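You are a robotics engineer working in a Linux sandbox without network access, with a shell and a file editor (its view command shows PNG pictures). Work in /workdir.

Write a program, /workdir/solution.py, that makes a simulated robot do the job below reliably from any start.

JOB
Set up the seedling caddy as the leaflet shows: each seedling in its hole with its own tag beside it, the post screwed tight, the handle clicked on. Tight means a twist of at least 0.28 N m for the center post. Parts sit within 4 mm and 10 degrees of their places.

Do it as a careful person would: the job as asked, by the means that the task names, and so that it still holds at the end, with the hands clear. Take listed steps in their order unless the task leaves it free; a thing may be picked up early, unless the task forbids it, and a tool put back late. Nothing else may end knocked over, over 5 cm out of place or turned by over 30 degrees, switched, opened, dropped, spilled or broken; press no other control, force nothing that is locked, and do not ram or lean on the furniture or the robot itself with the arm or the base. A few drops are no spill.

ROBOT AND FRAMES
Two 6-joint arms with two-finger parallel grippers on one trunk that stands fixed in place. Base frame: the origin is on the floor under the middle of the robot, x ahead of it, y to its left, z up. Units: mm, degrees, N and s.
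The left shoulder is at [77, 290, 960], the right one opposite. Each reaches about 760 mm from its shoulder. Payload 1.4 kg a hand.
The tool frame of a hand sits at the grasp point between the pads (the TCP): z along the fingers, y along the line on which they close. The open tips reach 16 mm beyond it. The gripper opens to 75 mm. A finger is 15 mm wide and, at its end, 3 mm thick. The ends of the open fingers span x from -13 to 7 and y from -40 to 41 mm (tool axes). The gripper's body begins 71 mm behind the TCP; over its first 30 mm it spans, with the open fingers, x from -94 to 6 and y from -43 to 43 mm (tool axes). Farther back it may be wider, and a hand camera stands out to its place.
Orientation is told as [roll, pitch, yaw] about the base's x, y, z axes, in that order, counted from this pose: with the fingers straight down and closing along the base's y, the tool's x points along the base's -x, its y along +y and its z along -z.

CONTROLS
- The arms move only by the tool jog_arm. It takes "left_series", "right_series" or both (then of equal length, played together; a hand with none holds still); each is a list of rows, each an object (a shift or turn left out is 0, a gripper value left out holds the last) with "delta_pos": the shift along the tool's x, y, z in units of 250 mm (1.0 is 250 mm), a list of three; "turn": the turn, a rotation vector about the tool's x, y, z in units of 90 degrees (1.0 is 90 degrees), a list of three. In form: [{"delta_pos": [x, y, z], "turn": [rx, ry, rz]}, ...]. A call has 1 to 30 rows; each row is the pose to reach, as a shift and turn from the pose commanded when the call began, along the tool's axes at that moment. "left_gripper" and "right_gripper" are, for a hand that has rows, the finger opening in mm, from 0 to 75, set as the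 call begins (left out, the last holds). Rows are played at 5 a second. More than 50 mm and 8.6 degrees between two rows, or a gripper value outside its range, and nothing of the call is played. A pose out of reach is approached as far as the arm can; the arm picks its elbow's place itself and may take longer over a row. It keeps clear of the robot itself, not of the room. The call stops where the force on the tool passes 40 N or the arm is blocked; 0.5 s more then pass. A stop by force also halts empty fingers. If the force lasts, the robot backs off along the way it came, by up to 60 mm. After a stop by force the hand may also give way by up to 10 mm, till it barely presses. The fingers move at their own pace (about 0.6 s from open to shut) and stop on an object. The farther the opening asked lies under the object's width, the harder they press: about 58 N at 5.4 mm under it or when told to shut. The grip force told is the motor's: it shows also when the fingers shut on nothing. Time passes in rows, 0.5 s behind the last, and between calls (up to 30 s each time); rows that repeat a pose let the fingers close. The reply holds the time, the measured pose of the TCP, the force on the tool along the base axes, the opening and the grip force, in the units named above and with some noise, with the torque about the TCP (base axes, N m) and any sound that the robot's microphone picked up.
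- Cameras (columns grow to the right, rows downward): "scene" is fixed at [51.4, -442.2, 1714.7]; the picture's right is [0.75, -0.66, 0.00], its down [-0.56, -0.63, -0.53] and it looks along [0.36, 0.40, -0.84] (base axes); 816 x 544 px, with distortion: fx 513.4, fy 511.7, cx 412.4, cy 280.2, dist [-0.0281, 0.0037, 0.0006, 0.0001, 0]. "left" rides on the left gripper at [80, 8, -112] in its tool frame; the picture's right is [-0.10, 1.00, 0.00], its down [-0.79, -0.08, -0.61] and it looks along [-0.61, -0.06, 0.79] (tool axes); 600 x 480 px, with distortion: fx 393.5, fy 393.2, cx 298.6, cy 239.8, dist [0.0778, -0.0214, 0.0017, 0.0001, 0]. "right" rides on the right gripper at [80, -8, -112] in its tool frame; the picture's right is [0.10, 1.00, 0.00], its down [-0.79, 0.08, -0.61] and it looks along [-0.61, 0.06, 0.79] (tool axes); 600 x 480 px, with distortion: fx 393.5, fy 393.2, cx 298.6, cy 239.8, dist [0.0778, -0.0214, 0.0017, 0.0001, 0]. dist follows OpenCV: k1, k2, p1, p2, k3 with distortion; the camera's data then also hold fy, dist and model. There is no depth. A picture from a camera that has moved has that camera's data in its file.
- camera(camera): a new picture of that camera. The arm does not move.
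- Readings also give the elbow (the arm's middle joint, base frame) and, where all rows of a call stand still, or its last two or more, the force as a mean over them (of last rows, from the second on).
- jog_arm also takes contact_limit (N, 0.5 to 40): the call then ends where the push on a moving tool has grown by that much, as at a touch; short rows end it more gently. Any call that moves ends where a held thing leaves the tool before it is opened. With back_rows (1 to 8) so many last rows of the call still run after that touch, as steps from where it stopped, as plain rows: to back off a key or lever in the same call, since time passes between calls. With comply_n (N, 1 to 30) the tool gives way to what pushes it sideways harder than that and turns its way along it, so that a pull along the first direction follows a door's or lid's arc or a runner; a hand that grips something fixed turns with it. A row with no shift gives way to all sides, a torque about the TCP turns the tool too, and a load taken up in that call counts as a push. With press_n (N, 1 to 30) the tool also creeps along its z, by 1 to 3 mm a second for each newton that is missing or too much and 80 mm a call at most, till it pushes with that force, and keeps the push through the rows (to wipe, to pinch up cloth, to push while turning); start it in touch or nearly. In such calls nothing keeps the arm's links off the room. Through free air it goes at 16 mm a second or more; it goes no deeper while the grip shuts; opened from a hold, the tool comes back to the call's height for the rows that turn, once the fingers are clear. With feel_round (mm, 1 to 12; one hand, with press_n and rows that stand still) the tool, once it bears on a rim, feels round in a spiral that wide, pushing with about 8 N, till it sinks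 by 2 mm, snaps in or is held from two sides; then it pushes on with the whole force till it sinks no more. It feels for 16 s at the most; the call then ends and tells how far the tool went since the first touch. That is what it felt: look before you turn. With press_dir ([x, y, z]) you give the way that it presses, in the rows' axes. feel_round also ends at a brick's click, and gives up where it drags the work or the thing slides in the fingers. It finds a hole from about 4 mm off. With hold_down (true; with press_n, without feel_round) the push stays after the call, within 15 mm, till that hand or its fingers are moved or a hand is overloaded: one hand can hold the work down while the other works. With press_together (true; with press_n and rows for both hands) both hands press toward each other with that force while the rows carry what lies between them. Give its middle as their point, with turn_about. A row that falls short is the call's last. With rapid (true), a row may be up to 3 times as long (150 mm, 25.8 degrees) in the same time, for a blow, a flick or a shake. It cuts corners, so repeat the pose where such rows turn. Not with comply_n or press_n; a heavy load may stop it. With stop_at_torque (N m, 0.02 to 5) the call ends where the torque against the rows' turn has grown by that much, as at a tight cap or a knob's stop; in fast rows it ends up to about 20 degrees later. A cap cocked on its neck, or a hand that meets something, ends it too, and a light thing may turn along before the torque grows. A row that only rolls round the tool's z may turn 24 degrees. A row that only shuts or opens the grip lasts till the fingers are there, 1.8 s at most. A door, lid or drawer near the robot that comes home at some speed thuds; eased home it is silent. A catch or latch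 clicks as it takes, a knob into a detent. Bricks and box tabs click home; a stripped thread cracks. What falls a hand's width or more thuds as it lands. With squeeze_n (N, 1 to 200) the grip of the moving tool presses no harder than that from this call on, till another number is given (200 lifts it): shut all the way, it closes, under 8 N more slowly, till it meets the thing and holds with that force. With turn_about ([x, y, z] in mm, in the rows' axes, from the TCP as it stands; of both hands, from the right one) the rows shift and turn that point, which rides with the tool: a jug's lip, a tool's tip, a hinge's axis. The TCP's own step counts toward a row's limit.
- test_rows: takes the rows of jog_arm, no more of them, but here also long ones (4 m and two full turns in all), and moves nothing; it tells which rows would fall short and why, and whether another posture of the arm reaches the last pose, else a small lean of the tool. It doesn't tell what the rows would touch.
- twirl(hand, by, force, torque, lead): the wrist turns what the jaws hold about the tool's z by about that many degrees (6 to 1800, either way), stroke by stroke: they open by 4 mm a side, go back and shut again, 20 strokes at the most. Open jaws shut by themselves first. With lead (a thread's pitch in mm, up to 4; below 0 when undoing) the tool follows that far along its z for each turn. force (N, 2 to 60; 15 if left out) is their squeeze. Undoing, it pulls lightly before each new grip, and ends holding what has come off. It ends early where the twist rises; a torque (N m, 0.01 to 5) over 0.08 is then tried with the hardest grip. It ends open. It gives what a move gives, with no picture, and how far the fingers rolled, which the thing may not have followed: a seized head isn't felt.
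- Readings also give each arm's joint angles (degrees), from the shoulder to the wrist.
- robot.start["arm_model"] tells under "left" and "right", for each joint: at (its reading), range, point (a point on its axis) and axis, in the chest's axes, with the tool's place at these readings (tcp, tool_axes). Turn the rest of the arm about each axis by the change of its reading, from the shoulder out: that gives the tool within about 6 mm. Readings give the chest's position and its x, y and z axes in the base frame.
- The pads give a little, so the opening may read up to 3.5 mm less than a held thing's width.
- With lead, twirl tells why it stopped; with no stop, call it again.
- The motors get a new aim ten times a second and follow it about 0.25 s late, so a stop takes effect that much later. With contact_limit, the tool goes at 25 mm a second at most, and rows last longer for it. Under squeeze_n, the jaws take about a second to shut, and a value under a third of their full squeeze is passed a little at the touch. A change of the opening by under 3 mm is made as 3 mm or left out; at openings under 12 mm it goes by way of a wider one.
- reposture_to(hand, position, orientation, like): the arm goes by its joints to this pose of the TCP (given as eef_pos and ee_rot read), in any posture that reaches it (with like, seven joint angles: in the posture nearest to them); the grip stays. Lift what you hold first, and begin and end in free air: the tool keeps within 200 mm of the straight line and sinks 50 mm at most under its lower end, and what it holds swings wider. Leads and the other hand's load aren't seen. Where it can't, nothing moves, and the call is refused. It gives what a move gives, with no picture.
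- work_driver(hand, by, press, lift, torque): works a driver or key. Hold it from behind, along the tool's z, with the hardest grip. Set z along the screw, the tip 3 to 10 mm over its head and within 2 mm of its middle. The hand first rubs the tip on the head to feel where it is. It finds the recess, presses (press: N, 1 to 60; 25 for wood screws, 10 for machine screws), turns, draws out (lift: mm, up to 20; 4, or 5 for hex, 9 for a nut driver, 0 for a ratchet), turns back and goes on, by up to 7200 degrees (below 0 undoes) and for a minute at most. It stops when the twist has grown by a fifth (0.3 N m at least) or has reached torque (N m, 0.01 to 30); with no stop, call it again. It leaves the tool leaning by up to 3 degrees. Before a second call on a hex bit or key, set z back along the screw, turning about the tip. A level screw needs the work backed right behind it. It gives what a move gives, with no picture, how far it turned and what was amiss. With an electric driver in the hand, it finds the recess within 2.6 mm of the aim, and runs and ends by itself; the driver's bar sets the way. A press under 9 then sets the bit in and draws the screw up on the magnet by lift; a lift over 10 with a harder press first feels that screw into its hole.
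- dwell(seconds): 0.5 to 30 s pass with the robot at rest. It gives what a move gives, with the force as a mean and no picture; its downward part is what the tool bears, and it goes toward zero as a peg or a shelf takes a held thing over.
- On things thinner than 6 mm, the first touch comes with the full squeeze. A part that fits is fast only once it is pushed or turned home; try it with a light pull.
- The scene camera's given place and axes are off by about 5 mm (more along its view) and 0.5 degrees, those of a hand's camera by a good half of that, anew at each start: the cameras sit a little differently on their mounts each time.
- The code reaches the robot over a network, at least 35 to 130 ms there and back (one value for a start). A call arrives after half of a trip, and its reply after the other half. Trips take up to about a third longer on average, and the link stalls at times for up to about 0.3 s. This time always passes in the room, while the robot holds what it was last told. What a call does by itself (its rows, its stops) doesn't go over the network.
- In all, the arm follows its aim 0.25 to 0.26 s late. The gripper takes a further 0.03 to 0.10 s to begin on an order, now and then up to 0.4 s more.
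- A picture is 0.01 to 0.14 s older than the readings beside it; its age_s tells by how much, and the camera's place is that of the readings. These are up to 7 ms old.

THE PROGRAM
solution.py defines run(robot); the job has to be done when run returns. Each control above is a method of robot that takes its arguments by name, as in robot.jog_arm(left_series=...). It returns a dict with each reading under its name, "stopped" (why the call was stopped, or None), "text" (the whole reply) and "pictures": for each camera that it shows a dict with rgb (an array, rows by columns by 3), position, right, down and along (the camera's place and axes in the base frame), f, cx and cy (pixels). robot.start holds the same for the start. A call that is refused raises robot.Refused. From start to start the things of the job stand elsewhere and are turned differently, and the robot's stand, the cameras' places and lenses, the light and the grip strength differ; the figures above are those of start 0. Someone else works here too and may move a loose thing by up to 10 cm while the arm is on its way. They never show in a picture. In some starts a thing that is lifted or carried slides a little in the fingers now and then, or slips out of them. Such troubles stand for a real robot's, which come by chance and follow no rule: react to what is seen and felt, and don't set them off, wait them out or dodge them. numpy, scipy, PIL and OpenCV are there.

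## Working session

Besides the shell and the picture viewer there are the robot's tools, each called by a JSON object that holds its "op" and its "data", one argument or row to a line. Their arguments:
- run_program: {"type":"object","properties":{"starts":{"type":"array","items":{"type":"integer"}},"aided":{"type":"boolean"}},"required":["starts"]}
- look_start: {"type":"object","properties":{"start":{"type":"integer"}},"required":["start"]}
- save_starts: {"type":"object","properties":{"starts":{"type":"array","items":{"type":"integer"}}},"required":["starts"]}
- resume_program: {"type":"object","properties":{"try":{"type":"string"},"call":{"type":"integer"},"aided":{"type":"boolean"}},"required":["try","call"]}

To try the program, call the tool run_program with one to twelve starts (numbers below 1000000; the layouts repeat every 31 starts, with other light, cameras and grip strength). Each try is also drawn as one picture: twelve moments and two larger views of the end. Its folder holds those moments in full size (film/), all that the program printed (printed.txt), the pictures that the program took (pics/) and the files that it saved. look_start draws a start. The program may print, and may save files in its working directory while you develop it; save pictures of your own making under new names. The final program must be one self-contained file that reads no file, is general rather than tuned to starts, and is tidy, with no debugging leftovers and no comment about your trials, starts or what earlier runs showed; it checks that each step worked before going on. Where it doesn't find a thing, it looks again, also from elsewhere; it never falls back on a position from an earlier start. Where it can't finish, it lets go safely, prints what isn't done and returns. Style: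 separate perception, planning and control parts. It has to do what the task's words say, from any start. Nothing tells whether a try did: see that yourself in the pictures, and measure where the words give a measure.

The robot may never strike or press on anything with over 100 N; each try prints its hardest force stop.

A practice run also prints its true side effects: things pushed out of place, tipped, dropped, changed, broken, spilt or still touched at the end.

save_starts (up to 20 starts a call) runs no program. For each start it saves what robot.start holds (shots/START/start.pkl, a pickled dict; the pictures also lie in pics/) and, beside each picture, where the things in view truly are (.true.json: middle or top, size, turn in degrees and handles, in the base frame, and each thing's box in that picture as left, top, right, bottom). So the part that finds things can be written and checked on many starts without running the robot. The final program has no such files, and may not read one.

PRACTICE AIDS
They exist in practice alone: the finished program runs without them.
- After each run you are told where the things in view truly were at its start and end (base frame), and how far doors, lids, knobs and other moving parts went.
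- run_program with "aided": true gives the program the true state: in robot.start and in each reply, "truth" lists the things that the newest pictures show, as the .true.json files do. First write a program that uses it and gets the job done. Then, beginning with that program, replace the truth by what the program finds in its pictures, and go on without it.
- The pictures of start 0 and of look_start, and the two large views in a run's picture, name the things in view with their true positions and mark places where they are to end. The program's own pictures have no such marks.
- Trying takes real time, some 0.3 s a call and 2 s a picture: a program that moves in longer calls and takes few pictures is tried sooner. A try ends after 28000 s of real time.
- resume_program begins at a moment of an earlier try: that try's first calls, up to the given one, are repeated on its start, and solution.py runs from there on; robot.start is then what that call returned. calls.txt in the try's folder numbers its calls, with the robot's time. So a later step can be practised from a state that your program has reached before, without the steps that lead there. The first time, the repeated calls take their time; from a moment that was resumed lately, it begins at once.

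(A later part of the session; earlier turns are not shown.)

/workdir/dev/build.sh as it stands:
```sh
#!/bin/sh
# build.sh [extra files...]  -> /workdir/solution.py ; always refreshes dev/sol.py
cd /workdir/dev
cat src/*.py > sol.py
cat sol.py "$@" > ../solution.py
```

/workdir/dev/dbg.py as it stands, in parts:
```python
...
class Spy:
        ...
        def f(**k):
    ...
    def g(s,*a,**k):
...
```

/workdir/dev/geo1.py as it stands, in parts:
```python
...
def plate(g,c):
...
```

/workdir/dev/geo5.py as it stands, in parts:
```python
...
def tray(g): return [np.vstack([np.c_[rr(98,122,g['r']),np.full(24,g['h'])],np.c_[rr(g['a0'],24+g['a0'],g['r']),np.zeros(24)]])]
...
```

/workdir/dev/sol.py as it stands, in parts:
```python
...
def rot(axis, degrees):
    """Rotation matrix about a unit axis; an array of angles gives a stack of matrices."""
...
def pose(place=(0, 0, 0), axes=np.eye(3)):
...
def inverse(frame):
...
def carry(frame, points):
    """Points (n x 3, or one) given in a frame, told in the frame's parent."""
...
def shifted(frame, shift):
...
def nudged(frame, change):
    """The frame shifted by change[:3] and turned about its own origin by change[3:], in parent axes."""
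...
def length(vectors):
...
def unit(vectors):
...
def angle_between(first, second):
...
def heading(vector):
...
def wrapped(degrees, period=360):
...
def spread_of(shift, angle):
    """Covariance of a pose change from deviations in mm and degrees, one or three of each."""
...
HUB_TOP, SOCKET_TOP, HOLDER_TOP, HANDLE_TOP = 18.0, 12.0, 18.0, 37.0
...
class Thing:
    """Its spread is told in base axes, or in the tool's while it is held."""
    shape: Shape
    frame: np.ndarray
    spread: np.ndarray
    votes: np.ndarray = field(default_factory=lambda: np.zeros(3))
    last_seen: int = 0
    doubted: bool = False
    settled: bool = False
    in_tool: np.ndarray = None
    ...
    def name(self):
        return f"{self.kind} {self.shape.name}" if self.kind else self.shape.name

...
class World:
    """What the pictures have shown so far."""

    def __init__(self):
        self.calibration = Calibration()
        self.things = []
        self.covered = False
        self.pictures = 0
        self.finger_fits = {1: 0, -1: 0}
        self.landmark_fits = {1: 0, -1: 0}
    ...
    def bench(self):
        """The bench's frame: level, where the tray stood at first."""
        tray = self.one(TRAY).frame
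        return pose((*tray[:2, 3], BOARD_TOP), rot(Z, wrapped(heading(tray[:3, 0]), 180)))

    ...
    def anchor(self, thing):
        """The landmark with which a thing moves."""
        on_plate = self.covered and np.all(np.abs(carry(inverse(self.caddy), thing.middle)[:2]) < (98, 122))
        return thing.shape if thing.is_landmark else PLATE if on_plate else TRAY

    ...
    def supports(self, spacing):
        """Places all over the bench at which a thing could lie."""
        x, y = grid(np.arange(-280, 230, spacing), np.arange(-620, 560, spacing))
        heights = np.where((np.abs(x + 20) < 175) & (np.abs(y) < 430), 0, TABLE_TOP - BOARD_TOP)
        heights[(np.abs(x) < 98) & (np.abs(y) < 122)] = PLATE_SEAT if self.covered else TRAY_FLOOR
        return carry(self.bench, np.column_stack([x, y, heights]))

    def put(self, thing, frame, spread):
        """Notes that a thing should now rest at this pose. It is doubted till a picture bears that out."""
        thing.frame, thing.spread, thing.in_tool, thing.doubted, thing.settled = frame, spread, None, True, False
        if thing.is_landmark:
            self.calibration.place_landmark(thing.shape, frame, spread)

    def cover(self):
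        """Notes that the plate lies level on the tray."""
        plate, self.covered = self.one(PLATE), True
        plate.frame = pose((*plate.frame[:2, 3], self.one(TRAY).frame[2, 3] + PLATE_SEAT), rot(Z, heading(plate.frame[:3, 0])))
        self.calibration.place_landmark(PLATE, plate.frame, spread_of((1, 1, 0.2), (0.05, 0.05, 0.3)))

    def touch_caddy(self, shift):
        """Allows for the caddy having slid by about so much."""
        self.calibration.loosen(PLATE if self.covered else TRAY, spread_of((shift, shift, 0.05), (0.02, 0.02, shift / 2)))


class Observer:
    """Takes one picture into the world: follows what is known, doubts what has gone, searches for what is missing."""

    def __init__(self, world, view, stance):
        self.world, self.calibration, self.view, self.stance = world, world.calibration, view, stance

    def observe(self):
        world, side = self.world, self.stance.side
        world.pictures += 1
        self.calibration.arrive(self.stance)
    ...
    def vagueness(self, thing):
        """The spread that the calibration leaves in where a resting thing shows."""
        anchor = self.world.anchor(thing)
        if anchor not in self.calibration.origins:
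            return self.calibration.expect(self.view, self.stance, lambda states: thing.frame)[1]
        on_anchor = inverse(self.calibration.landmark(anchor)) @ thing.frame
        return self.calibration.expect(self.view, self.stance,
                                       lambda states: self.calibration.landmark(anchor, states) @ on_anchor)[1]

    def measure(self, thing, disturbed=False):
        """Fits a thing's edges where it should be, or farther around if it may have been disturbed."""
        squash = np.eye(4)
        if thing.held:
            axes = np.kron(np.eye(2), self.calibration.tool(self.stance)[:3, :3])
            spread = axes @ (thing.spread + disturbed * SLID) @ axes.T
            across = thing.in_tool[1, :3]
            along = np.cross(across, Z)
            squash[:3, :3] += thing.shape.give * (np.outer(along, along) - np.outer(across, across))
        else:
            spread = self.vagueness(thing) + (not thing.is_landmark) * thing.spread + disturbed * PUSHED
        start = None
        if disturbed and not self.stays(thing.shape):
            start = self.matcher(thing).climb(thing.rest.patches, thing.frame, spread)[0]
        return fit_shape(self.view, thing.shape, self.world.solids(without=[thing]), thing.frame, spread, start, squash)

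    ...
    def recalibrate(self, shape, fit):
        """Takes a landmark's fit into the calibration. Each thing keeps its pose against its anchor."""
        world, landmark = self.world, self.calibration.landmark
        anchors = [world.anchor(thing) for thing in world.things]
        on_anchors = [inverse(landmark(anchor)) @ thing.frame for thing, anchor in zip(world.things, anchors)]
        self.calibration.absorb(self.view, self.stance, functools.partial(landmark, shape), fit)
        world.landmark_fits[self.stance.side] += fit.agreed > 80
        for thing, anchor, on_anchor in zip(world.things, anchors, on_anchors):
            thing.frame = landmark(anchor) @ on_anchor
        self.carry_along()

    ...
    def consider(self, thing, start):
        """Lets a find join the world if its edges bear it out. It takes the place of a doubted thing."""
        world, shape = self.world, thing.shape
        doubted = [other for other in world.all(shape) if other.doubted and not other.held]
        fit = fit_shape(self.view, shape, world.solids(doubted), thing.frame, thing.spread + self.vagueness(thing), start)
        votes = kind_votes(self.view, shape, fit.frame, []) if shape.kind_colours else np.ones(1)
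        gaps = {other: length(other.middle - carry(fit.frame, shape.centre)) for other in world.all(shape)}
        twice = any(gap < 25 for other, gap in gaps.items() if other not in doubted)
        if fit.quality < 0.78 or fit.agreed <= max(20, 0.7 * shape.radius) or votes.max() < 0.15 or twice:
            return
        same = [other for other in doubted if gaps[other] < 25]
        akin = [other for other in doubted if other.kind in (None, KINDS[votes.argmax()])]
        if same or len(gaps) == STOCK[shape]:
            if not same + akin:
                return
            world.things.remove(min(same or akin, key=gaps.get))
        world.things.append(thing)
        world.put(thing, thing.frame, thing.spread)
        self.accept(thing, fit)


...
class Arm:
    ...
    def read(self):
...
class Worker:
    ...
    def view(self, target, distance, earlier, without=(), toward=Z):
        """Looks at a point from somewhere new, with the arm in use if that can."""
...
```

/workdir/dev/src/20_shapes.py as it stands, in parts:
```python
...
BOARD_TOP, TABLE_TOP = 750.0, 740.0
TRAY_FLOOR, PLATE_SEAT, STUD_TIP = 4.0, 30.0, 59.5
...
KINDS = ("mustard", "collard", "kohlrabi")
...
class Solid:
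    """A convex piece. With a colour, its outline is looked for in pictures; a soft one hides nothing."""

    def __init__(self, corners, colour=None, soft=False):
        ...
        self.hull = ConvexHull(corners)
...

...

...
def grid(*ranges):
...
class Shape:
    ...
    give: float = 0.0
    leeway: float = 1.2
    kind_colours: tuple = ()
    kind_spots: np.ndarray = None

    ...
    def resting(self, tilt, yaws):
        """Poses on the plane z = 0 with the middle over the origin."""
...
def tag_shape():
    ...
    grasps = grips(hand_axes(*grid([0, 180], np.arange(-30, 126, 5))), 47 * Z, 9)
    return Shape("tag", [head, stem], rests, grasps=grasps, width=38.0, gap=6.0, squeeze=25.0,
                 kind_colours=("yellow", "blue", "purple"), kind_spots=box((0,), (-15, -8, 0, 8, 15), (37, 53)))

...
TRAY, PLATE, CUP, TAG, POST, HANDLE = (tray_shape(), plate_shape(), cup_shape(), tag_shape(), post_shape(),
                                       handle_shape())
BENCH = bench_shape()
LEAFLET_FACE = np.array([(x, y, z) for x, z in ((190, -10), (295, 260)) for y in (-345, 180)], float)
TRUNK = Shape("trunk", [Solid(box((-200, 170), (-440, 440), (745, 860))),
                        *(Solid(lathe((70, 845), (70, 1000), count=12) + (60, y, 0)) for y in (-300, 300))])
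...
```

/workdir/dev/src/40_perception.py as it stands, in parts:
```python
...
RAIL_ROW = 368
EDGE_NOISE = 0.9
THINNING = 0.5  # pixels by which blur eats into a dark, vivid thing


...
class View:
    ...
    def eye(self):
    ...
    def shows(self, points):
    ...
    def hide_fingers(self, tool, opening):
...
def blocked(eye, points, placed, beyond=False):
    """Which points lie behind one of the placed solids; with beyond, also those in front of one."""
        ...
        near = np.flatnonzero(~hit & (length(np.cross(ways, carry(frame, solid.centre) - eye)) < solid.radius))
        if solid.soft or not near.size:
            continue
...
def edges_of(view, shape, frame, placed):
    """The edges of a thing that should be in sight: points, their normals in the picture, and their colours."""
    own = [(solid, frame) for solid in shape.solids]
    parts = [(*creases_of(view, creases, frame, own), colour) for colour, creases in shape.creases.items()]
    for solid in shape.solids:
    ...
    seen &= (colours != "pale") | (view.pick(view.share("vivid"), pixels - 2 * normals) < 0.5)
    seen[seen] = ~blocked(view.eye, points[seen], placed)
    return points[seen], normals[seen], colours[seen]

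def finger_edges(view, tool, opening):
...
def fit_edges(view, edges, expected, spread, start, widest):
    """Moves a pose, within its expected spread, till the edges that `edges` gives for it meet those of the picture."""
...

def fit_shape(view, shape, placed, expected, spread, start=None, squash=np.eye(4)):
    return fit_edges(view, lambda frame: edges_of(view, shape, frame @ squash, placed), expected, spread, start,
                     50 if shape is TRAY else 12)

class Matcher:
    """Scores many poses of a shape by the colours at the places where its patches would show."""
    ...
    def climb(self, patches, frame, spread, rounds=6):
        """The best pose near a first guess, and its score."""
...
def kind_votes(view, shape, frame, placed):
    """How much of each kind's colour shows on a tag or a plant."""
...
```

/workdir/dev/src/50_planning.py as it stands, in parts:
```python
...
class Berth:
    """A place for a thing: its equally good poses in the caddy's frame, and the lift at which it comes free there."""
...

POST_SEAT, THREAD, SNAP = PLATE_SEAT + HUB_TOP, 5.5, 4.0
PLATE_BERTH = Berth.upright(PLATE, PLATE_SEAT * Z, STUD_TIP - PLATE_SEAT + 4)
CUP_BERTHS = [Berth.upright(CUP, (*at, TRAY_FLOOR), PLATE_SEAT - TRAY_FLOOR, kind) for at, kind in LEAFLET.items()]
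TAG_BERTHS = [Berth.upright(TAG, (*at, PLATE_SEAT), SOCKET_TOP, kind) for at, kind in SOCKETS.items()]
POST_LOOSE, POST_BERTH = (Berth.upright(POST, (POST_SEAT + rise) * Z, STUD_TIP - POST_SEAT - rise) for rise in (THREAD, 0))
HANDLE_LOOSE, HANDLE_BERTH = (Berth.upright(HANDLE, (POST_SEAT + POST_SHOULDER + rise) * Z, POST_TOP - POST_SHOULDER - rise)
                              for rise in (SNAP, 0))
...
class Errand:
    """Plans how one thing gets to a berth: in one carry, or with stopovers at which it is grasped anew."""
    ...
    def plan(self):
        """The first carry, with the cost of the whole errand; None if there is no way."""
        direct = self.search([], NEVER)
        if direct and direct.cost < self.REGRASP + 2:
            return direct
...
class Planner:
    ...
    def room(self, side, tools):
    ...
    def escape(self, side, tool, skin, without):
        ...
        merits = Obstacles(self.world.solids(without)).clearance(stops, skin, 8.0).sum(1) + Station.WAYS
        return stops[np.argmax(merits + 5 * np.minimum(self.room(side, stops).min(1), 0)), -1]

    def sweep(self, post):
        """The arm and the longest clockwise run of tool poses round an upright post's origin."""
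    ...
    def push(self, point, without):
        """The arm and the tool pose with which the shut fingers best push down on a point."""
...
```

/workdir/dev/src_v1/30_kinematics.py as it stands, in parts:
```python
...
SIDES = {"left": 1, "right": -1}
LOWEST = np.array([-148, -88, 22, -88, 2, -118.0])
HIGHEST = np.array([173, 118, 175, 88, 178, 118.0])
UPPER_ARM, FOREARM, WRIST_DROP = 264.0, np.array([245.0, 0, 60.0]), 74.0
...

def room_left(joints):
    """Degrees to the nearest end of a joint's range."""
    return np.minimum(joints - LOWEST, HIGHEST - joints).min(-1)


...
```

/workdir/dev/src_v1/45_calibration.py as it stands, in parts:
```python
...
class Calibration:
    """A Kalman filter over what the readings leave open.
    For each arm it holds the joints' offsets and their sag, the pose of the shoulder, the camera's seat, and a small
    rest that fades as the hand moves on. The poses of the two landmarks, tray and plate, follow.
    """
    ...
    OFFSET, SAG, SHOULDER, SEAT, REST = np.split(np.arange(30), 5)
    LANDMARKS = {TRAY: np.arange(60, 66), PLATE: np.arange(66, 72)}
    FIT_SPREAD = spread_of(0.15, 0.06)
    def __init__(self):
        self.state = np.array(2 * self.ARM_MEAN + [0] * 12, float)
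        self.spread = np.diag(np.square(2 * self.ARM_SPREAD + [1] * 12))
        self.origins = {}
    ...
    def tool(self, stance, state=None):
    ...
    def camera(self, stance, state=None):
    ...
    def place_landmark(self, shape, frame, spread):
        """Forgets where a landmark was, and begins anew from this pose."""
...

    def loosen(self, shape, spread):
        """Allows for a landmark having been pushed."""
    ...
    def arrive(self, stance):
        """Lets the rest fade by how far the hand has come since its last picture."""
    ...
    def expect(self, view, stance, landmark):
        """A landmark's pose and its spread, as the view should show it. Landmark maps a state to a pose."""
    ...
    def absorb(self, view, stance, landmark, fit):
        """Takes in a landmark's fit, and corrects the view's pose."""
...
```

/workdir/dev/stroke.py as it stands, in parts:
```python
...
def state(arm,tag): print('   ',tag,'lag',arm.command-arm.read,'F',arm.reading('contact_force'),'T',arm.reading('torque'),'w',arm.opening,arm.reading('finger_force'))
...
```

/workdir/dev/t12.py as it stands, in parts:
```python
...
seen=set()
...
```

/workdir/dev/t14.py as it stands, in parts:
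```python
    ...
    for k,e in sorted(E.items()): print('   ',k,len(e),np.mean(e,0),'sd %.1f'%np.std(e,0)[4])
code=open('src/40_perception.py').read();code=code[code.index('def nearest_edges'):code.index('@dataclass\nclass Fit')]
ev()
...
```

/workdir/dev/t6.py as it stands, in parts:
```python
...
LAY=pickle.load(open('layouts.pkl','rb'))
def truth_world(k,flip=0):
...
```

View /workdir/v/m.png

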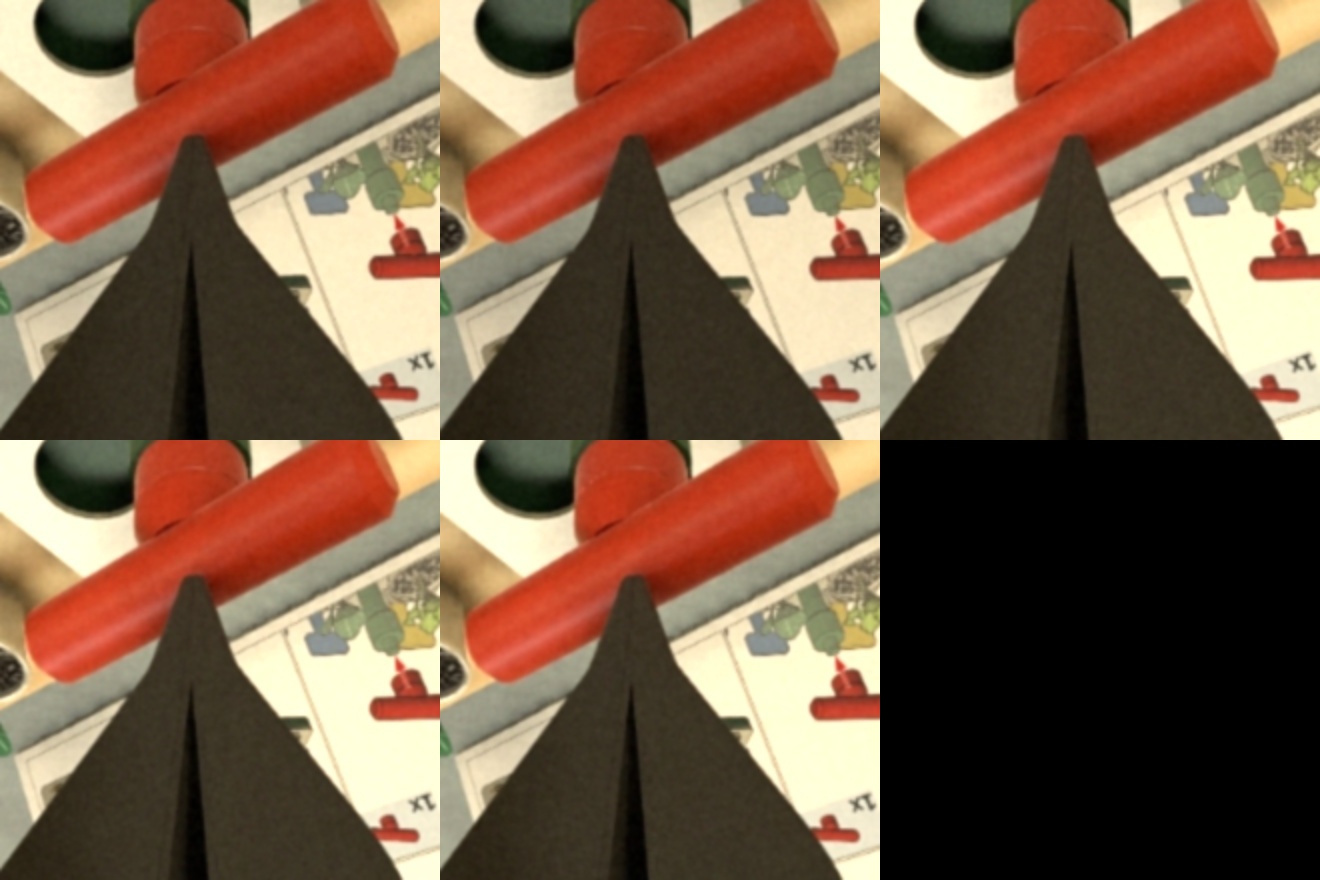

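```bash
cd /workdir/dev && rm -rf src_v1 && cp -r src src_v1 && python3 - <<'E'
import re
def sub(f,a,b,n=1):
    p='src/'+f;s=open(p).read();assert s.count(a)>=1,(f,a);open(p,'w').write(s.replace(a,b) if n==0 else s.replace(a,b,n))
# shapes
sub('20_shapes.py','''"""A convex piece. With a colour, its outline is looked for in pictures; a soft one hides nothing."""''','''"""A convex piece. With a colour, its outline is looked for in pictures; a soft one is a mere envelope."""''')
sub('20_shapes.py','''    leeway: float = 1.2
''','''    leeway: float = 1.2
    thin: bool = False
''')
sub('20_shapes.py','''width=38.0, gap=6.0, squeeze=25.0,
''','''width=38.0, gap=6.0, squeeze=25.0, thin=True,
''')
# kinematics
sub('30_kinematics.py','[-148, -88, 22, -88, 2, -118.0]','[-148, -88, 26, -88, 2, -118.0]')
sub('30_kinematics.py','''def room_left(joints):
    """Degrees to the nearest end of a joint's range."""
    return np.minimum(joints - LOWEST, HIGHEST - joints).min(-1)
''','''def span_of(elbow):
    """The distance from the shoulder to the forearm's end."""
    return length(UPPER_ARM * Z + rot(Y, elbow - 90) @ FOREARM)


def room_left(joints):
    """Degrees to the nearest end of a joint's range, or mm to the stretched arm if that is less."""
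    in_range = np.minimum(joints - LOWEST, HIGHEST - joints).min(-1)
    return np.minimum(in_range, span_of(LOWEST[2]) - span_of(joints[..., 2]))
''')
# perception
sub('40_perception.py','''        if solid.soft or not near.size:''','''        if not near.size:''')
sub('40_perception.py','''    own = [(solid, frame) for solid in shape.solids]
''','''    own = [(solid, frame) for solid in shape.solids if not solid.soft]
''')
sub('40_perception.py','''    seen[seen] = ~blocked(view.eye, points[seen], placed)
''','''    if shape.thin:
        seen &= abs(frame[:3, 0] @ unit(view.eye - carry(frame, shape.centre))) > EDGE_ON
    seen[seen] = ~blocked(view.eye, points[seen], placed)
''')
sub('40_perception.py','''EDGE_NOISE = 0.9
''','''EDGE_NOISE = 0.9
EDGE_ON = 0.25  # a thin thing that shows less of its face cannot be measured
''')
sub('40_perception.py','''def fit_shape(view, shape, placed, expected, spread, start=None, squash=np.eye(4)):
    return fit_edges(view, lambda frame: edges_of(view, shape, frame @ squash, placed), expected, spread, start,
                     50 if shape is TRAY else 12)''','''def fit_shape(view, shape, placed, expected, spread, start=None, squash=np.eye(4)):
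    return fit_edges(view, lambda frame: edges_of(view, shape, frame @ squash, placed), expected, spread, start,
                     {TRAY: 50, PLATE: 24}.get(shape, 12))''')
# calibration
sub('45_calibration.py','''The poses of the two landmarks, tray and plate, follow.''','''The poses of the landmarks follow: bench, tray and plate.''')
sub('45_calibration.py','''{TRAY: np.arange(60, 66), PLATE: np.arange(66, 72)}''','''dict(zip((BENCH, TRAY, PLATE), np.split(np.arange(60, 78), 3)))''')
sub('45_calibration.py','[0] * 12, float)','[0] * 18, float)')
sub('45_calibration.py','[1] * 12))','[1] * 18))')
sub('45_calibration.py','''    def loosen(self''','''    def copy_landmark(self, source, copy):
        old, new = self.LANDMARKS[source], self.LANDMARKS[copy]
        self.origins[copy], self.state[new] = self.origins[source], self.state[old]
        self.spread[new] = self.spread[old]
        self.spread[:, new] = self.spread[:, old]

    def loosen(self''')
E
cat > src/47_world.py <<'E'


STOCK = {TRAY: 1, PLATE: 1, POST: 1, HANDLE: 1, CUP: 6, TAG: 6}
PUSHED = spread_of((5, 5, 2), (3, 3, 5))
SHOVED = spread_of((5, 5, 0.2), (0.05, 0.05, 3))
SLID = spread_of((5, 1, 5), (3, 12, 3))


@dataclass(eq=False)
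class Thing:
    """Its spread is told in base axes, or in the tool's while it is held."""
    shape: Shape
    frame: np.ndarray
    spread: np.ndarray
    votes: np.ndarray = field(default_factory=lambda: np.zeros(3))
    last_seen: int = 0
    doubted: bool = False
    settled: bool = False
    in_tool: np.ndarray = None

    @property
    def kind(self):
        return KINDS[self.votes.argmax()] if self.votes.max() > 2 * np.sort(self.votes)[1] + 0.15 else None

    @property
    def name(self):
        return f"{self.kind} {self.shape.name}" if self.kind else self.shape.name

    @property
    def middle(self):
        return carry(self.frame, self.shape.centre)

    @property
    def tilt(self):
        return angle_between(self.frame[:3, 2], Z)

    @property
    def rest(self):
        return min(self.shape.rests, key=lambda rest: abs(rest.tilt - self.tilt))

    @property
    def held(self):
        return self.in_tool is not None

    @property
    def is_landmark(self):
        return self.shape in Calibration.LANDMARKS and not self.held


class World:
    """What the pictures have shown so far."""

    def __init__(self):
        self.calibration = Calibration()
        self.things = []
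        self.covered = False
        self.pictures = 0
        self.finger_fits = {1: 0, -1: 0}
        self.landmark_fits = {1: 0, -1: 0}

    def all(self, shape):
        return [thing for thing in self.things if thing.shape is shape]

    def one(self, shape):
        return next(iter(self.all(shape)), None)

    def lacks(self, shape):
        return sum(not thing.doubted for thing in self.all(shape)) < STOCK[shape]

    def just_saw(self, thing):
        """Whether the last picture showed the thing, or the caddy on which it has its place."""
        return self.pictures in (thing.last_seen, thing.settled and self.base.last_seen)

    @property
    def base(self):
        """The thing by which the caddy is seen: the tray, or the plate once that covers it."""
        return self.one(PLATE if self.covered else TRAY)

    @property
    def bench(self):
        """The bench's frame: level, where the tray stood at first."""
        frame = self.calibration.landmark(BENCH)
        return pose((*frame[:2, 3], BOARD_TOP), rot(Z, wrapped(heading(frame[:3, 0]), 180)))

    @property
    def caddy(self):
        """The frame of the berths, which is the tray's."""
        frame = self.base.frame @ pose(-PLATE_SEAT * self.covered * Z)
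        return frame @ pose(axes=rot(Z, 180 * (frame[0, 0] < 0)))

    def over_caddy(self, points):
        return np.all(np.abs(carry(inverse(self.caddy), points)[..., :2]) < (98, 122), -1)

    def anchor(self, thing):
        """The landmark with which a thing moves."""
        if self.covered and self.over_caddy(thing.middle):
            return PLATE
        return thing.shape if thing.is_landmark else BENCH

    def riders(self):
        return [thing for thing in self.things if self.anchor(thing) is self.base.shape and not thing.held]

    def solids(self, without=()):
        placed = [(solid, thing.frame) for thing in self.things if thing not in without for solid in thing.shape.solids]
        if self.base:
            bench = self.bench
            placed += [(solid, bench) for solid in BENCH.solids]
        return placed + [(solid, np.eye(4)) for solid in TRUNK.solids]

    def supports(self, spacing):
        """Places all over the bench at which a thing could lie."""
        x, y = grid(np.arange(-280, 230, spacing), np.arange(-620, 560, spacing))
        heights = np.where((np.abs(x + 20) < 175) & (np.abs(y) < 430), 0, TABLE_TOP - BOARD_TOP)
        places = carry(self.bench, np.column_stack([x, y, heights]))
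        places[self.over_caddy(places), 2] = BOARD_TOP + (PLATE_SEAT if self.covered else TRAY_FLOOR)
        return places

    def put(self, thing, frame, spread):
        """Notes that a thing should now rest at this pose. It is doubted till a picture bears that out."""
        thing.frame, thing.spread, thing.in_tool, thing.doubted, thing.settled = frame, spread, None, True, False
        if thing.is_landmark:
            self.calibration.place_landmark(thing.shape, frame, spread)
            if BENCH not in self.calibration.origins:
                self.calibration.copy_landmark(TRAY, BENCH)

    def cover(self):
        """Notes that the plate lies level on the tray."""
        plate, self.covered = self.one(PLATE), True
        height = self.one(TRAY).frame[2, 3] + PLATE_SEAT
        plate.frame = pose((*plate.frame[:2, 3], height), rot(Z, heading(plate.frame[:3, 0])))
        self.calibration.place_landmark(PLATE, plate.frame, spread_of((1, 1, 0.2), (0.05, 0.05, 0.3)))

    def touch_caddy(self, shift):
        """Allows for the caddy having slid by about so much."""
        self.calibration.loosen(self.base.shape, spread_of((shift, shift, 0.05), (0.02, 0.02, shift / 2)))

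    def move_caddy(self, change):
        for thing in self.riders():
            thing.frame = change @ thing.frame
        self.calibration.place_landmark(self.base.shape, self.base.frame, SHOVED)


class Observer:
    """Takes one picture into the world: follows what is known, doubts what has gone, searches for what is missing."""

    def __init__(self, world, view, stance):
        self.world, self.calibration, self.view, self.stance = world, world.calibration, view, stance

    def observe(self):
        world, side = self.world, self.stance.side
        world.pictures += 1
        self.calibration.arrive(self.stance)
        self.view.frame = self.calibration.camera(self.stance)
        self.carry_along()
        if world.finger_fits[side] < 3 and self.stance.opening > 70:
            self.fit_fingers()
        self.view.hide_fingers(self.calibration.tool(self.stance), self.stance.opening)
        if world.base:
            self.follow_caddy()
        else:
            x, y = grid(np.arange(300, 700, 14), np.arange(-250, 400, 14))
            self.search(TRAY, np.column_stack([x, y, np.full(len(x), BOARD_TOP)]))
        loose = [shape for shape in STOCK if shape is not TRAY and not (shape is PLATE and world.covered)]
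        for shape in loose:
            for thing in world.all(shape):
                self.follow(thing)
        for shape in loose:
            if world.lacks(shape) and world.landmark_fits[side] >= 2:
                self.search(shape, world.supports(max(4.0, shape.radius / 14)))

    def carry_along(self):
        for thing in self.world.things:
            if thing.held:
                thing.frame = self.calibration.tool(self.stance) @ thing.in_tool

    def fit_fingers(self):
        landmark = functools.partial(self.calibration.tool, self.stance)
        fit = fit_edges(self.view, lambda tool: finger_edges(self.view, tool, self.stance.opening),
                        *self.calibration.expect(self.view, self.stance, landmark), None, 30)
        if fit.quality > 0.6:
            self.calibration.absorb(self.view, self.stance, landmark, fit)
            self.world.finger_fits[self.stance.side] += 1

    def matcher(self, thing=None):
        """A matcher that is blind to the leaflet and to the other things, but for the caddy's base."""
        world = self.world
        others = [other for other in world.things
                  if other is not thing and not other.doubted and not (other.is_landmark and world.covered)]
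        covers = [carry(other.frame, solid.corners) for other in others for solid in other.shape.solids]
        if world.base:
            covers.append(carry(world.bench, LEAFLET_FACE))
        return Matcher(self.view, covers)

    def vagueness(self, thing):
        """The spread that the calibration leaves in where a resting thing shows."""
        anchor, landmark = self.world.anchor(thing), self.calibration.landmark
        if anchor not in self.calibration.origins:
            return self.calibration.expect(self.view, self.stance, lambda states: thing.frame)[1]
        on_anchor = inverse(landmark(anchor)) @ thing.frame
        return self.calibration.expect(self.view, self.stance, lambda states: landmark(anchor, states) @ on_anchor)[1]

    def measure(self, thing, disturbed=False):
        """Fits a thing's edges where it should be, or farther around if it may have been disturbed."""
        squash, start = np.eye(4), None
        if thing.held:
            axes = np.kron(np.eye(2), self.calibration.tool(self.stance)[:3, :3])
            spread = axes @ (thing.spread + disturbed * SLID) @ axes.T
            across = thing.in_tool[1, :3]
            along = np.cross(across, Z)
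            squash[:3, :3] += thing.shape.give * (np.outer(along, along) - np.outer(across, across))
        else:
            spread = self.vagueness(thing) + (not thing.is_landmark) * thing.spread
            spread += disturbed * (SHOVED if thing is self.world.base else PUSHED)
        if disturbed and thing is not self.world.base:
            start = self.matcher(thing).climb(thing.rest.patches, thing.frame, spread)[0]
        return fit_shape(self.view, thing.shape, self.world.solids([thing]), thing.frame, spread, start, squash)

    def follow(self, thing):
        """Returns whether the picture speaks against the thing being where it should be."""
        fit = self.measure(thing)
        if fit.quality < 0.7 and fit.seen >= 20:
            wider = self.measure(thing, disturbed=True)
            if wider.holds and wider.agreed > 1.15 * fit.agreed + 3:
                fit = wider
                if thing.is_landmark:
                    self.calibration.loosen(thing.shape, SHOVED)
        if fit.holds:
            self.accept(thing, fit)
        gone = fit.seen >= (70 if thing.is_landmark else 25) and fit.quality < 0.45
        thing.doubted |= gone and not thing.settled
        return gone

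    def follow_caddy(self):
        """Follows the caddy's base, and searches round its old place if it has gone."""
        world, base = self.world, self.world.base
        if not self.follow(base):
            return
        base.doubted = True
        floor = carry(base.frame, base.shape.corners)[:, 2].min()
        x, y = grid(np.arange(-130, 131, 10), np.arange(-130, 131, 10))
        places = np.column_stack([x, y, 0 * x]) + (*base.frame[:2, 3], floor)
        for frame, _ in Matcher(self.view).search(base.shape, base.rest, places, 2):
            yaw = wrapped(heading(frame[:3, 0]) - heading(base.frame[:3, 0]), 180)
            change = nudged(base.frame, (*(frame - base.frame)[:2, 3], 0, 0, 0, yaw)) @ inverse(base.frame)
            placed = [(solid, change @ thing.frame) for thing in world.riders() if thing is not base
                      for solid in thing.shape.solids]
            fit = fit_shape(self.view, base.shape, placed, change @ base.frame, SHOVED + self.vagueness(base))
            if fit.quality > 0.7 and fit.agreed > 80:
                world.move_caddy(change)
                self.accept(base, fit)
                return

    def accept(self, thing, fit):
        thing.last_seen, thing.doubted = self.world.pictures, False
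        if thing.is_landmark:
            self.recalibrate(thing.shape, fit)
        elif thing.held:
            thing.frame, thing.in_tool = fit.frame, inverse(self.calibration.tool(self.stance)) @ fit.frame
        else:
            loose = fit.spread + self.vagueness(thing) + spread_of(1.5, 1.5)
            thing.frame = fit.frame
            thing.spread = np.linalg.inv(np.linalg.inv(loose) + np.linalg.inv(thing.rest.spread))
        if thing.shape.kind_colours:
            thing.votes = thing.votes + kind_votes(self.view, thing.shape, thing.frame, self.world.solids([thing]))

    def recalibrate(self, shape, fit):
        """Takes a landmark's fit into the calibration. Each thing keeps its pose against its anchor."""
        world, landmark = self.world, self.calibration.landmark
        anchors = [world.anchor(thing) for thing in world.things]
        on_anchors = [inverse(landmark(anchor)) @ thing.frame for thing, anchor in zip(world.things, anchors)]
        self.calibration.absorb(self.view, self.stance, functools.partial(landmark, shape), fit)
        world.landmark_fits[self.stance.side] += fit.agreed > 80
        for thing, anchor, on_anchor in zip(world.things, anchors, on_anchors):
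            thing.frame = landmark(anchor) @ on_anchor
        self.carry_along()

    def search(self, shape, places):
        world = self.world
        for rest in shape.rests:
            for frame, score in self.matcher().search(shape, rest, places, STOCK[shape] + 3):
                if score > 0.3 and world.lacks(shape) and self.matcher().score(rest.patches, frame[None])[0] > 0.3:
                    middle = carry(frame, shape.centre)
                    support = places[length((places - middle)[:, :2]).argmin(), 2]
                    laid = shape.resting(rest.tilt, heading(-frame[:3, 2] if rest.tilt else frame[:3, 0]))
                    self.consider(Thing(shape, shifted(laid, (*middle[:2], support)), rest.spread), frame)

    def consider(self, thing, start):
        """Lets a find join the world if its edges bear it out. It takes the place of a doubted thing."""
        world, shape = self.world, thing.shape
        doubted = [other for other in world.all(shape) if other.doubted and not other.held]
        spread = thing.spread + self.vagueness(thing)
        fit = fit_shape(self.view, shape, world.solids(doubted), thing.frame, spread, start)
        votes = kind_votes(self.view, shape, fit.frame, []) if shape.kind_colours else np.ones(1)
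        gaps = {other: length(other.middle - carry(fit.frame, shape.centre)) for other in world.all(shape)}
        twice = any(gap < 25 for other, gap in gaps.items() if other not in doubted)
        if fit.quality < 0.78 or fit.agreed <= max(20, 0.7 * shape.radius) or votes.max() < 0.15 or twice:
            return
        same = [other for other in doubted if gaps[other] < 25]
        akin = [other for other in doubted if other.kind in (None, KINDS[votes.argmax()])]
        if same or len(gaps) == STOCK[shape]:
            if not same + akin:
                return
            world.things.remove(min(same or akin, key=gaps.get))
        world.things.append(thing)
        world.put(thing, thing.frame, thing.spread)
        self.accept(thing, fit)
E
cat t7.py t6.py t12.py
```

```text
from t6 import *
def show(w,p,start):
    a=angle_between((start@p.grasp)[:3,2],-Z);b=angle_between((w.bench@p.goal@p.grasp)[:3,2],-Z)
    return '%s%.1f(%d,%d)'%('LR'[p.side<0],p.cost,a,b)
def do(w,t,berth):
    out=[]
    for i in range(3):
        p=Errand(Planner(w),t,berth).plan()
        if p is None: out.append('NONE');break
        out.append(show(w,p,t.frame));t.frame=w.bench@p.goal
        if p.berth is berth: break
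    t.frame=w.bench@berth.poses[0];t.settled=True
    return '>'.join(out)
for k in map(int,sys.argv[1:]) if sys.argv[1:] else range(31):
    t0=time.time();w=truth_world(k);out=[]
    for group in ([PLATE_BERTH],CUP_BERTHS,TAG_BERTHS,[POST_LOOSE],[HANDLE_LOOSE]):
        for b in group:
            c=[t for t in w.all(b.shape) if t.kind==b.kind and not t.settled]
            if not c: out.append('?');continue
            twin=[o for o in group if o.kind==b.kind and o is not b]
            t=(max if not twin or b.poses[0,1,3]>twin[0].poses[0,1,3] else min)(c,key=lambda t:t.frame[1,3])
            out.append(do(w,t,b))
        out.append('|')
    print(k,LAY[k]['tray'],' '.join(out),'%.0fs'%(time.time()-t0),flush=True)
from vis import *
LAY=pickle.load(open('layouts.pkl','rb'))
def truth_world(k,flip=0):
    w=World();T=pose((*LAY[k]['tray'],750));w.things.append(Thing(TRAY,T,np.eye(6)));w.calibration.place_landmark(TRAY,T,np.eye(6))
    for t in LAY[k]['things']:
        sh={'plate':PLATE,'seedling':CUP,'tag':TAG,'post':POST,'handle':HANDLE}.get(t['name'].split()[-1])
        if not sh: continue
        R=truthR(t,sh,flip);c={PLATE:3.5,CUP:44,TAG:28,POST:53,HANDLE:18.5}[sh]
        th=Thing(sh,pose(np.array(t['centre'])-c*R[:,2],R),np.eye(6))
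        if t['tilt']==0: th.frame[2,3]=761 if sh is PLATE else 750
        if sh.kind_colours: th.votes[KINDS.index(t['name'].split()[0])]=5
        w.things.append(th)
    return w
def truthR(t,sh,flip=0):
    if sh is PLATE or sh is TAG: return rot(Z,t['yaw']+90)
    if sh is HANDLE: return rot(Z,t['yaw']+90)@rot(Y,-t['tilt'])
    if sh is CUP: return rot(Z,90)@rot(Y,-t['tilt'])
    return rot(Z,t['yaw']+180*flip)@rot(Y,-t['tilt'])
from t8 import *
seen=set()
for k in range(31):
    if tuple(LAY[k]['tray']) in seen: continue
    seen.add(tuple(LAY[k]['tray']))
    w=built(k,2);P=Planner(w);t=w.one(POST);t.frame=G(w,(0,0,47.5+3),0)
    out=[]
    for side in (1,-1):
        ob=Obstacles(w.solids([t]));sk=hand_skin(side,40);row=[]
        for tilt in (-30,-20,-10,0,10,20,30,40,50,70):
            az=np.arange(355,-1,-5.);tools=t.frame@grips(hand_axes(az,tilt+0*az),82*Z,6)
            ok=P.room(side,tools)>=8
            if ok.any(): ok[ok]=ob.clearance(tools[ok],sk,8.)>=5
            s=''.join('1' if o else '0' for o in np.tile(ok,2));n=max(map(len,s.split('0')))
            row.append('%3d'%(max(n-1,0)*5))
        out.append('LR'[side<0]+' '+' '.join(row))
    print(k,LAY[k]['tray'],' | '.join(out))
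```

```bash
cd /workdir/dev && python3 - <<'E'
def sub(f,a,b,n=1):
    p='src/'+f;s=open(p).read();assert s.count(a)>=1,(f,a);open(p,'w').write(s.replace(a,b) if n==0 else s.replace(a,b,n))
sub('50_planning.py','THREAD, SNAP = PLATE_SEAT + HUB_TOP, 5.5, 4.0','THREAD, SNAP = PLATE_SEAT + HUB_TOP, 5.5, 1.5')
sub('50_planning.py','''        if direct and direct.cost < self.REGRASP + 2:''','''        if self.thing.settled or direct and direct.cost < self.REGRASP + 2:''')
sub('50_planning.py','''        return stops[np.argmax(merits + 5 * np.minimum(self.room(side, stops).min(1), 0)), -1]''','''        return stops[np.argmax(merits + 5 * np.minimum(self.room(side, stops).min(1) - 2, 0)), -1]''')
s=open('t6.py').read()
s=s.replace("w.calibration.place_landmark(TRAY,T,np.eye(6))","w.put(w.things[0],T,np.eye(6))")
open('t6.py','w').write(s)
open('t7.py','w').write('''from t6 import *
def show(w,p,start):
    a=angle_between((start@p.grasp)[:3,2],-Z);g=w.caddy@p.goal@p.grasp;b=angle_between(g[:3,2],-Z)
    return '%s%.1f(%d,%d)'%('LR'[p.side<0],p.cost,a,b)
def do(w,t,berth):
    out=[]
    for i in range(3):
        p=Errand(Planner(w),t,berth).plan()
        if p is None: out.append('NONE');break
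        out.append(show(w,p,t.frame));t.frame=w.caddy@p.goal
        if p.berth is berth: break
    t.frame=w.caddy@berth.poses[0];t.settled=True
    return '>'.join(out)
def fillall(w,group,out):
    for b in group:
        c=[t for t in w.all(b.shape) if t.kind==b.kind and not t.settled]
        if not c: out.append('?');continue
        twin=[o for o in group if o.kind==b.kind and o is not b]
        t=(max if not twin or b.poses[0,1,3]>twin[0].poses[0,1,3] else min)(c,key=lambda t:t.frame[1,3])
        out.append(do(w,t,b))
    out.append('|')
def drag(w,t,shift,out):
    p=Errand(Planner(w),t,Berth(t.shape,(inverse(w.caddy)@shifted(t.frame,shift))[None])).plan()
    out.append('drag '+(show(w,p,t.frame) if p else 'NONE'));w.move_caddy(pose(shift))
if __name__=='__main__':
  for k in map(int,sys.argv[1:]) if sys.argv[1:] else range(31):
    t0=time.time();w=truth_world(k);out=[]
    fillall(w,[PLATE_BERTH],out);w.cover()
    pull=45*(w.caddy[0,3]>530)
    if pull: drag(w,w.base,-pull*X,out)
    for group in (CUP_BERTHS,TAG_BERTHS,[POST_LOOSE]): fillall(w,group,out)
    side,run=Planner(w).sweep(w.one(POST));out.append('sweep %s %d tilt %d'%('LR'[side<0],6*len(run)-6,angle_between(run[0,:3,2],-Z)))
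    drag(w,w.one(POST),(pull or 6)*X,out)
    fillall(w,[HANDLE_LOOSE],out)
    side,tool=Planner(w).push(carry(w.one(HANDLE).frame,HANDLE_TOP*Z),[w.one(HANDLE)]);out.append('push %s %d'%('LR'[side<0],angle_between(tool[:3,2],-Z)))
    print(k,LAY[k]['tray'],' '.join(out),'%.0fs'%(time.time()-t0),flush=True)
''')
E
./build.sh; (python3 t7.py $(seq 0 2 30) > /tmp/a.txt 2>&1 &  python3 t7.py $(seq 1 2 30) > /tmp/b.txt 2>&1; wait); sort -n /tmp/a.txt /tmp/b.txt
```

```text
                                                         ^^^^^^^^^^^
                                    ^^^^^^^^^^^^^^^^^^^
             ~~~~~~~~~~~~~~~~^^^^^^^^^^^^^
    self.planner, self.side, self.shape = planner, side, thing.shape
    side,run=Planner(w).sweep(w.one(POST));out.append('sweep %s %d tilt %d'%('LR'[side<0],6*len(run)-6,angle_between(run[0,:3,2],-Z)))
    side,tool=Planner(w).push(carry(w.one(HANDLE).frame,HANDLE_TOP*Z),[w.one(HANDLE)]);out.append('push %s %d'%('LR'[side<0],angle_between(tool[:3,2],-Z)))
    station = Station(self, side, post)
  File "/workdir/dev/sol.py", line 1349, in __init__
  File "/workdir/dev/sol.py", line 1531, in sweep
  File "/workdir/dev/t7.py", line 32, in <module>
  File "/workdir/dev/t7.py", line 35, in <module>
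0 (514, 80) L0.0(4,4) | R3.2(50,50) R1.6(39,39) R1.0(29,29) R1.6(39,39) R0.7(24,24) R0.3(14,14) | L0.7(24,24) R4.1(9,9)>L1.0(34,34) R2.8(39,39) L0.5(24,24) R0.5(24,24) R0.1(9,9) | L4.8(14,85) | sweep L 150 tilt 29 drag L0.3(19,19) L4.4(24,80) | push L 29 2s
AttributeError: 'NoneType' object has no attribute 'frame'
AttributeError: 'NoneType' object has no attribute 'shape'
Traceback (most recent call last):
Traceback (most recent call last):
1 (514, 80) L0.4(19,19) | R5.0(50,50) R1.6(39,39) R4.0(34,59) R1.6(39,39) R0.7(24,24) R0.3(14,14) | L0.7(24,24) R4.1(9,9)>L1.0(34,34) R2.8(39,39) L0.5(24,24) R0.5(24,24) R0.1(9,9) | L1.8(27,59) | sweep L 150 tilt 29 drag L0.3(19,19) L4.0(18,85) | push L 29 2s
2 (564, 80) L0.5(24,24) | drag L0.5(24,24) R3.9(50,50) R1.6(39,39) R1.6(39,39) R1.6(39,39) R0.8(24,24) R0.3(14,14) | L0.7(29,29) R4.1(9,9)>L1.0(34,34) R3.9(39,39) L1.0(34,34) R0.5(24,24) R0.1(9,9) | L1.5(41,45) | sweep L 144 tilt 29 drag L0.7(29,29) L7.2(10,10)>L4.0(14,89) | push L 34 3s
3 (464, 30) L0.0(0,0) | R1.3(34,34) R0.7(24,24) R0.3(14,14) R0.7(24,24) R0.1(9,9) R0.0(0,0) | L0.7(19,19) R1.5(39,39) R4.2(24,24) R0.5(24,24) R0.0(4,4) R0.0(0,0) | L2.8(42,45) | sweep L 156 tilt 19 drag L0.3(19,19) L7.5(12,10)>L4.0(18,85) | push L 24 4s
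4 (414, 80) L0.0(0,0) | R1.3(34,34) R0.7(24,24) R0.2(9,9) R0.7(24,24) R0.1(9,9) R0.0(0,0) | L0.1(4,4) R3.2(0,0)>L0.2(14,14) R3.5(0,0)>L0.5(24,24) L0.0(4,4) R0.1(9,9) R0.0(0,0) | L1.6(36,50) | sweep L 156 tilt 0 drag L0.1(9,9) L4.0(18,85) | push L 14 3s
5 (514, 130) L0.5(24,24) | R3.8(24,24)>L0.3(14,14) L1.4(34,34) R4.7(24,59) L1.9(45,45) L0.7(24,24) R0.5(19,19) | L0.5(24,24) R4.0(19,19)>L0.7(29,29) R4.5(19,19)>L1.2(34,34) L0.2(14,14) L0.6(24,24) R0.3(19,19) | L4.3(15,85) | sweep L 150 tilt 9 drag L0.3(19,19) L4.0(18,85) | push L 24 5s
6 (414, 180) L0.0(0,0) | L1.0(29,29) L0.5(19,19) R0.7(24,24) L0.5(19,19) L0.0(0,0) R0.3(14,14) | L0.0(4,4) R3.1(9,9)>L0.0(4,4) L2.4(14,14) L0.0(0,0) L0.0(0,0) L0.0(4,4) | L1.9(21,65) | sweep L 156 tilt 0 drag L0.0(4,4) L4.4(24,80) | push L 14 3s
7 (564, -20) L1.0(34,34) | drag R0.7(29,29) R1.6(39,39) R1.0(29,29) R16.7(35,35)>L4.6(4,4)>L1.6(30,50) R1.3(34,34) R0.3(14,14) R0.7(19,19) | R4.2(4,4)>L1.1(34,34) R1.7(39,39) R1.0(34,34) R0.3(19,19) R0.1(9,9) R0.0(4,4) | L2.9(30,70) | sweep R 132 tilt 39 drag R1.0(34,34) L3.9(14,89) | push R 39 5s
8 (464, 80) L0.0(0,0) | R1.9(45,45) R1.0(29,29) R4.8(24,59) R1.0(29,29) R0.5(19,19) R0.0(0,0) | L0.2(14,14) R3.5(4,4)>L0.5(24,24) R4.0(4,4)>L1.0(34,34) L0.2(14,14) R0.2(14,14) R0.0(4,4) | L3.3(27,59) | sweep L 156 tilt 9 drag L0.2(14,14) L4.0(18,85) | push L 19 3s
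9 (514, 80) L0.1(9,9) | R3.1(50,50) R1.6(39,39) R1.0(29,29) R1.6(39,39) R0.7(24,24) R0.3(14,14) | L0.7(24,24) R4.1(9,9)>L1.0(34,34) R2.8(39,39) L0.5(24,24) R0.5(24,24) R0.1(9,9) | L3.4(11,75) | sweep L 150 tilt 29 drag L0.3(19,19) L4.0(18,85) | push L 29 2s
10 (414, 80) L0.0(0,0) | R1.3(34,34) R0.7(24,24) R0.2(9,9) R0.7(24,24) L0.1(4,4) R0.0(0,0) | L0.1(4,4) R3.2(0,0)>L0.2(14,14) R3.5(0,0)>L0.5(24,24) L0.0(4,4) R0.1(9,9) R0.0(0,0) | L0.1(9,9) | sweep L 156 tilt 0 drag L0.1(9,9) L7.0(0,0)>L4.0(18,85) | push L 14 4s
11 (464, 80) L0.0(0,0) | R1.9(45,45) R1.0(29,29) R0.5(19,19) R1.0(29,29) L0.5(19,19) R0.0(0,0) | L0.2(14,14) R3.5(4,4)>L0.5(24,24) R4.0(4,4)>L1.0(34,34) L0.2(14,14) R0.2(14,14) R0.0(4,4) | L1.3(34,45) | sweep L 156 tilt 9 drag L0.2(14,14) L4.5(24,80) | push L 19 3s
12 (564, 30) L0.7(29,29) | drag L0.7(29,29) R1.9(45,45) R1.3(34,34) R1.6(39,39) R1.3(34,34) R0.5(19,19) R0.3(14,14) | L1.6(39,39) R4.5(4,4)>L1.5(39,39) R1.5(39,39) ? R0.2(14,14) R0.0(4,4) | L2.4(10,75) | sweep L 144 tilt 50 drag L1.0(34,34) L4.0(18,85) | push L 39 2s
13 (464, 30) L0.0(0,0) | R1.3(34,34) R0.7(24,24) R2.4(24,59) R0.7(24,24) R0.1(9,9) R0.0(0,0) | L0.7(19,19) R1.5(39,39) R4.2(24,24) R0.5(24,24) R0.0(4,4) R0.0(0,0) | L1.9(21,65) | sweep L 156 tilt 19 drag L0.3(19,19) L4.0(18,85) | push L 24 2s
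14 (464, 180) L0.0(0,0) | L1.9(45,45) L0.7(24,24) R1.5(34,34) L1.0(29,29) L0.0(0,0) R0.5(19,19) | L0.2(9,9) L1.6(39,39) R3.6(19,19)>L0.3(19,19) L0.0(0,0) L0.0(4,4) L0.1(9,9) | L7.9(10,22)>L1.5(42,45) | sweep L 156 tilt 0 drag L0.1(9,9) L2.1(19,59) | push L 14 3s
15 (464, 130) L0.0(0,0) | R3.9(50,50) L0.8(24,24) R1.0(29,29) L1.3(34,34) L0.4(4,4) R0.3(14,14) | L0.2(14,14) R3.4(9,9)>L0.3(19,19) R3.6(9,9)>L0.5(24,24) L0.0(4,4) L0.3(14,14) R0.1(9,9) | L3.0(22,70) | sweep L 156 tilt 9 drag L0.1(9,9) L5.0(24,80) | push L 19 3s
16 (464, -20) L0.1(9,9) | R1.0(29,29) R0.5(19,19) R0.5(19,19) R0.1(4,4) R0.0(0,0) R0.0(0,0) | R3.5(0,0)>L0.5(24,24) R0.7(29,29) R0.3(19,19) R0.1(9,9) R0.0(0,0) R0.0(0,0) | L5.5(29,85) | sweep R 156 tilt 19 drag R0.3(19,19) L3.9(14,89) | push R 24 3s
17 (514, 30) L0.3(19,19) | R1.9(45,45) R1.3(34,34) R1.0(29,29) R1.0(29,29) R0.5(19,19) R0.0(4,4) | L1.0(34,34) L1.6(39,39) R1.2(34,34) ? R0.2(14,14) R0.0(4,4) | L1.7(31,54) | sweep L 138 tilt 39 drag L0.5(24,24) L4.3(18,85) | push L 34 2s
19 (514, 80) L0.2(14,14) | R3.2(50,50) R1.6(39,39) R1.0(29,29) R1.6(39,39) R0.7(24,24) R0.3(14,14) | L0.7(24,24) R4.1(9,9)>L1.0(34,34) R2.8(39,39) L0.5(24,24) R0.5(24,24) R0.1(9,9) | L1.5(41,45) | sweep L 150 tilt 29 drag L0.3(19,19) L7.3(10,10)>L4.0(18,85) | push L 29 3s
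```

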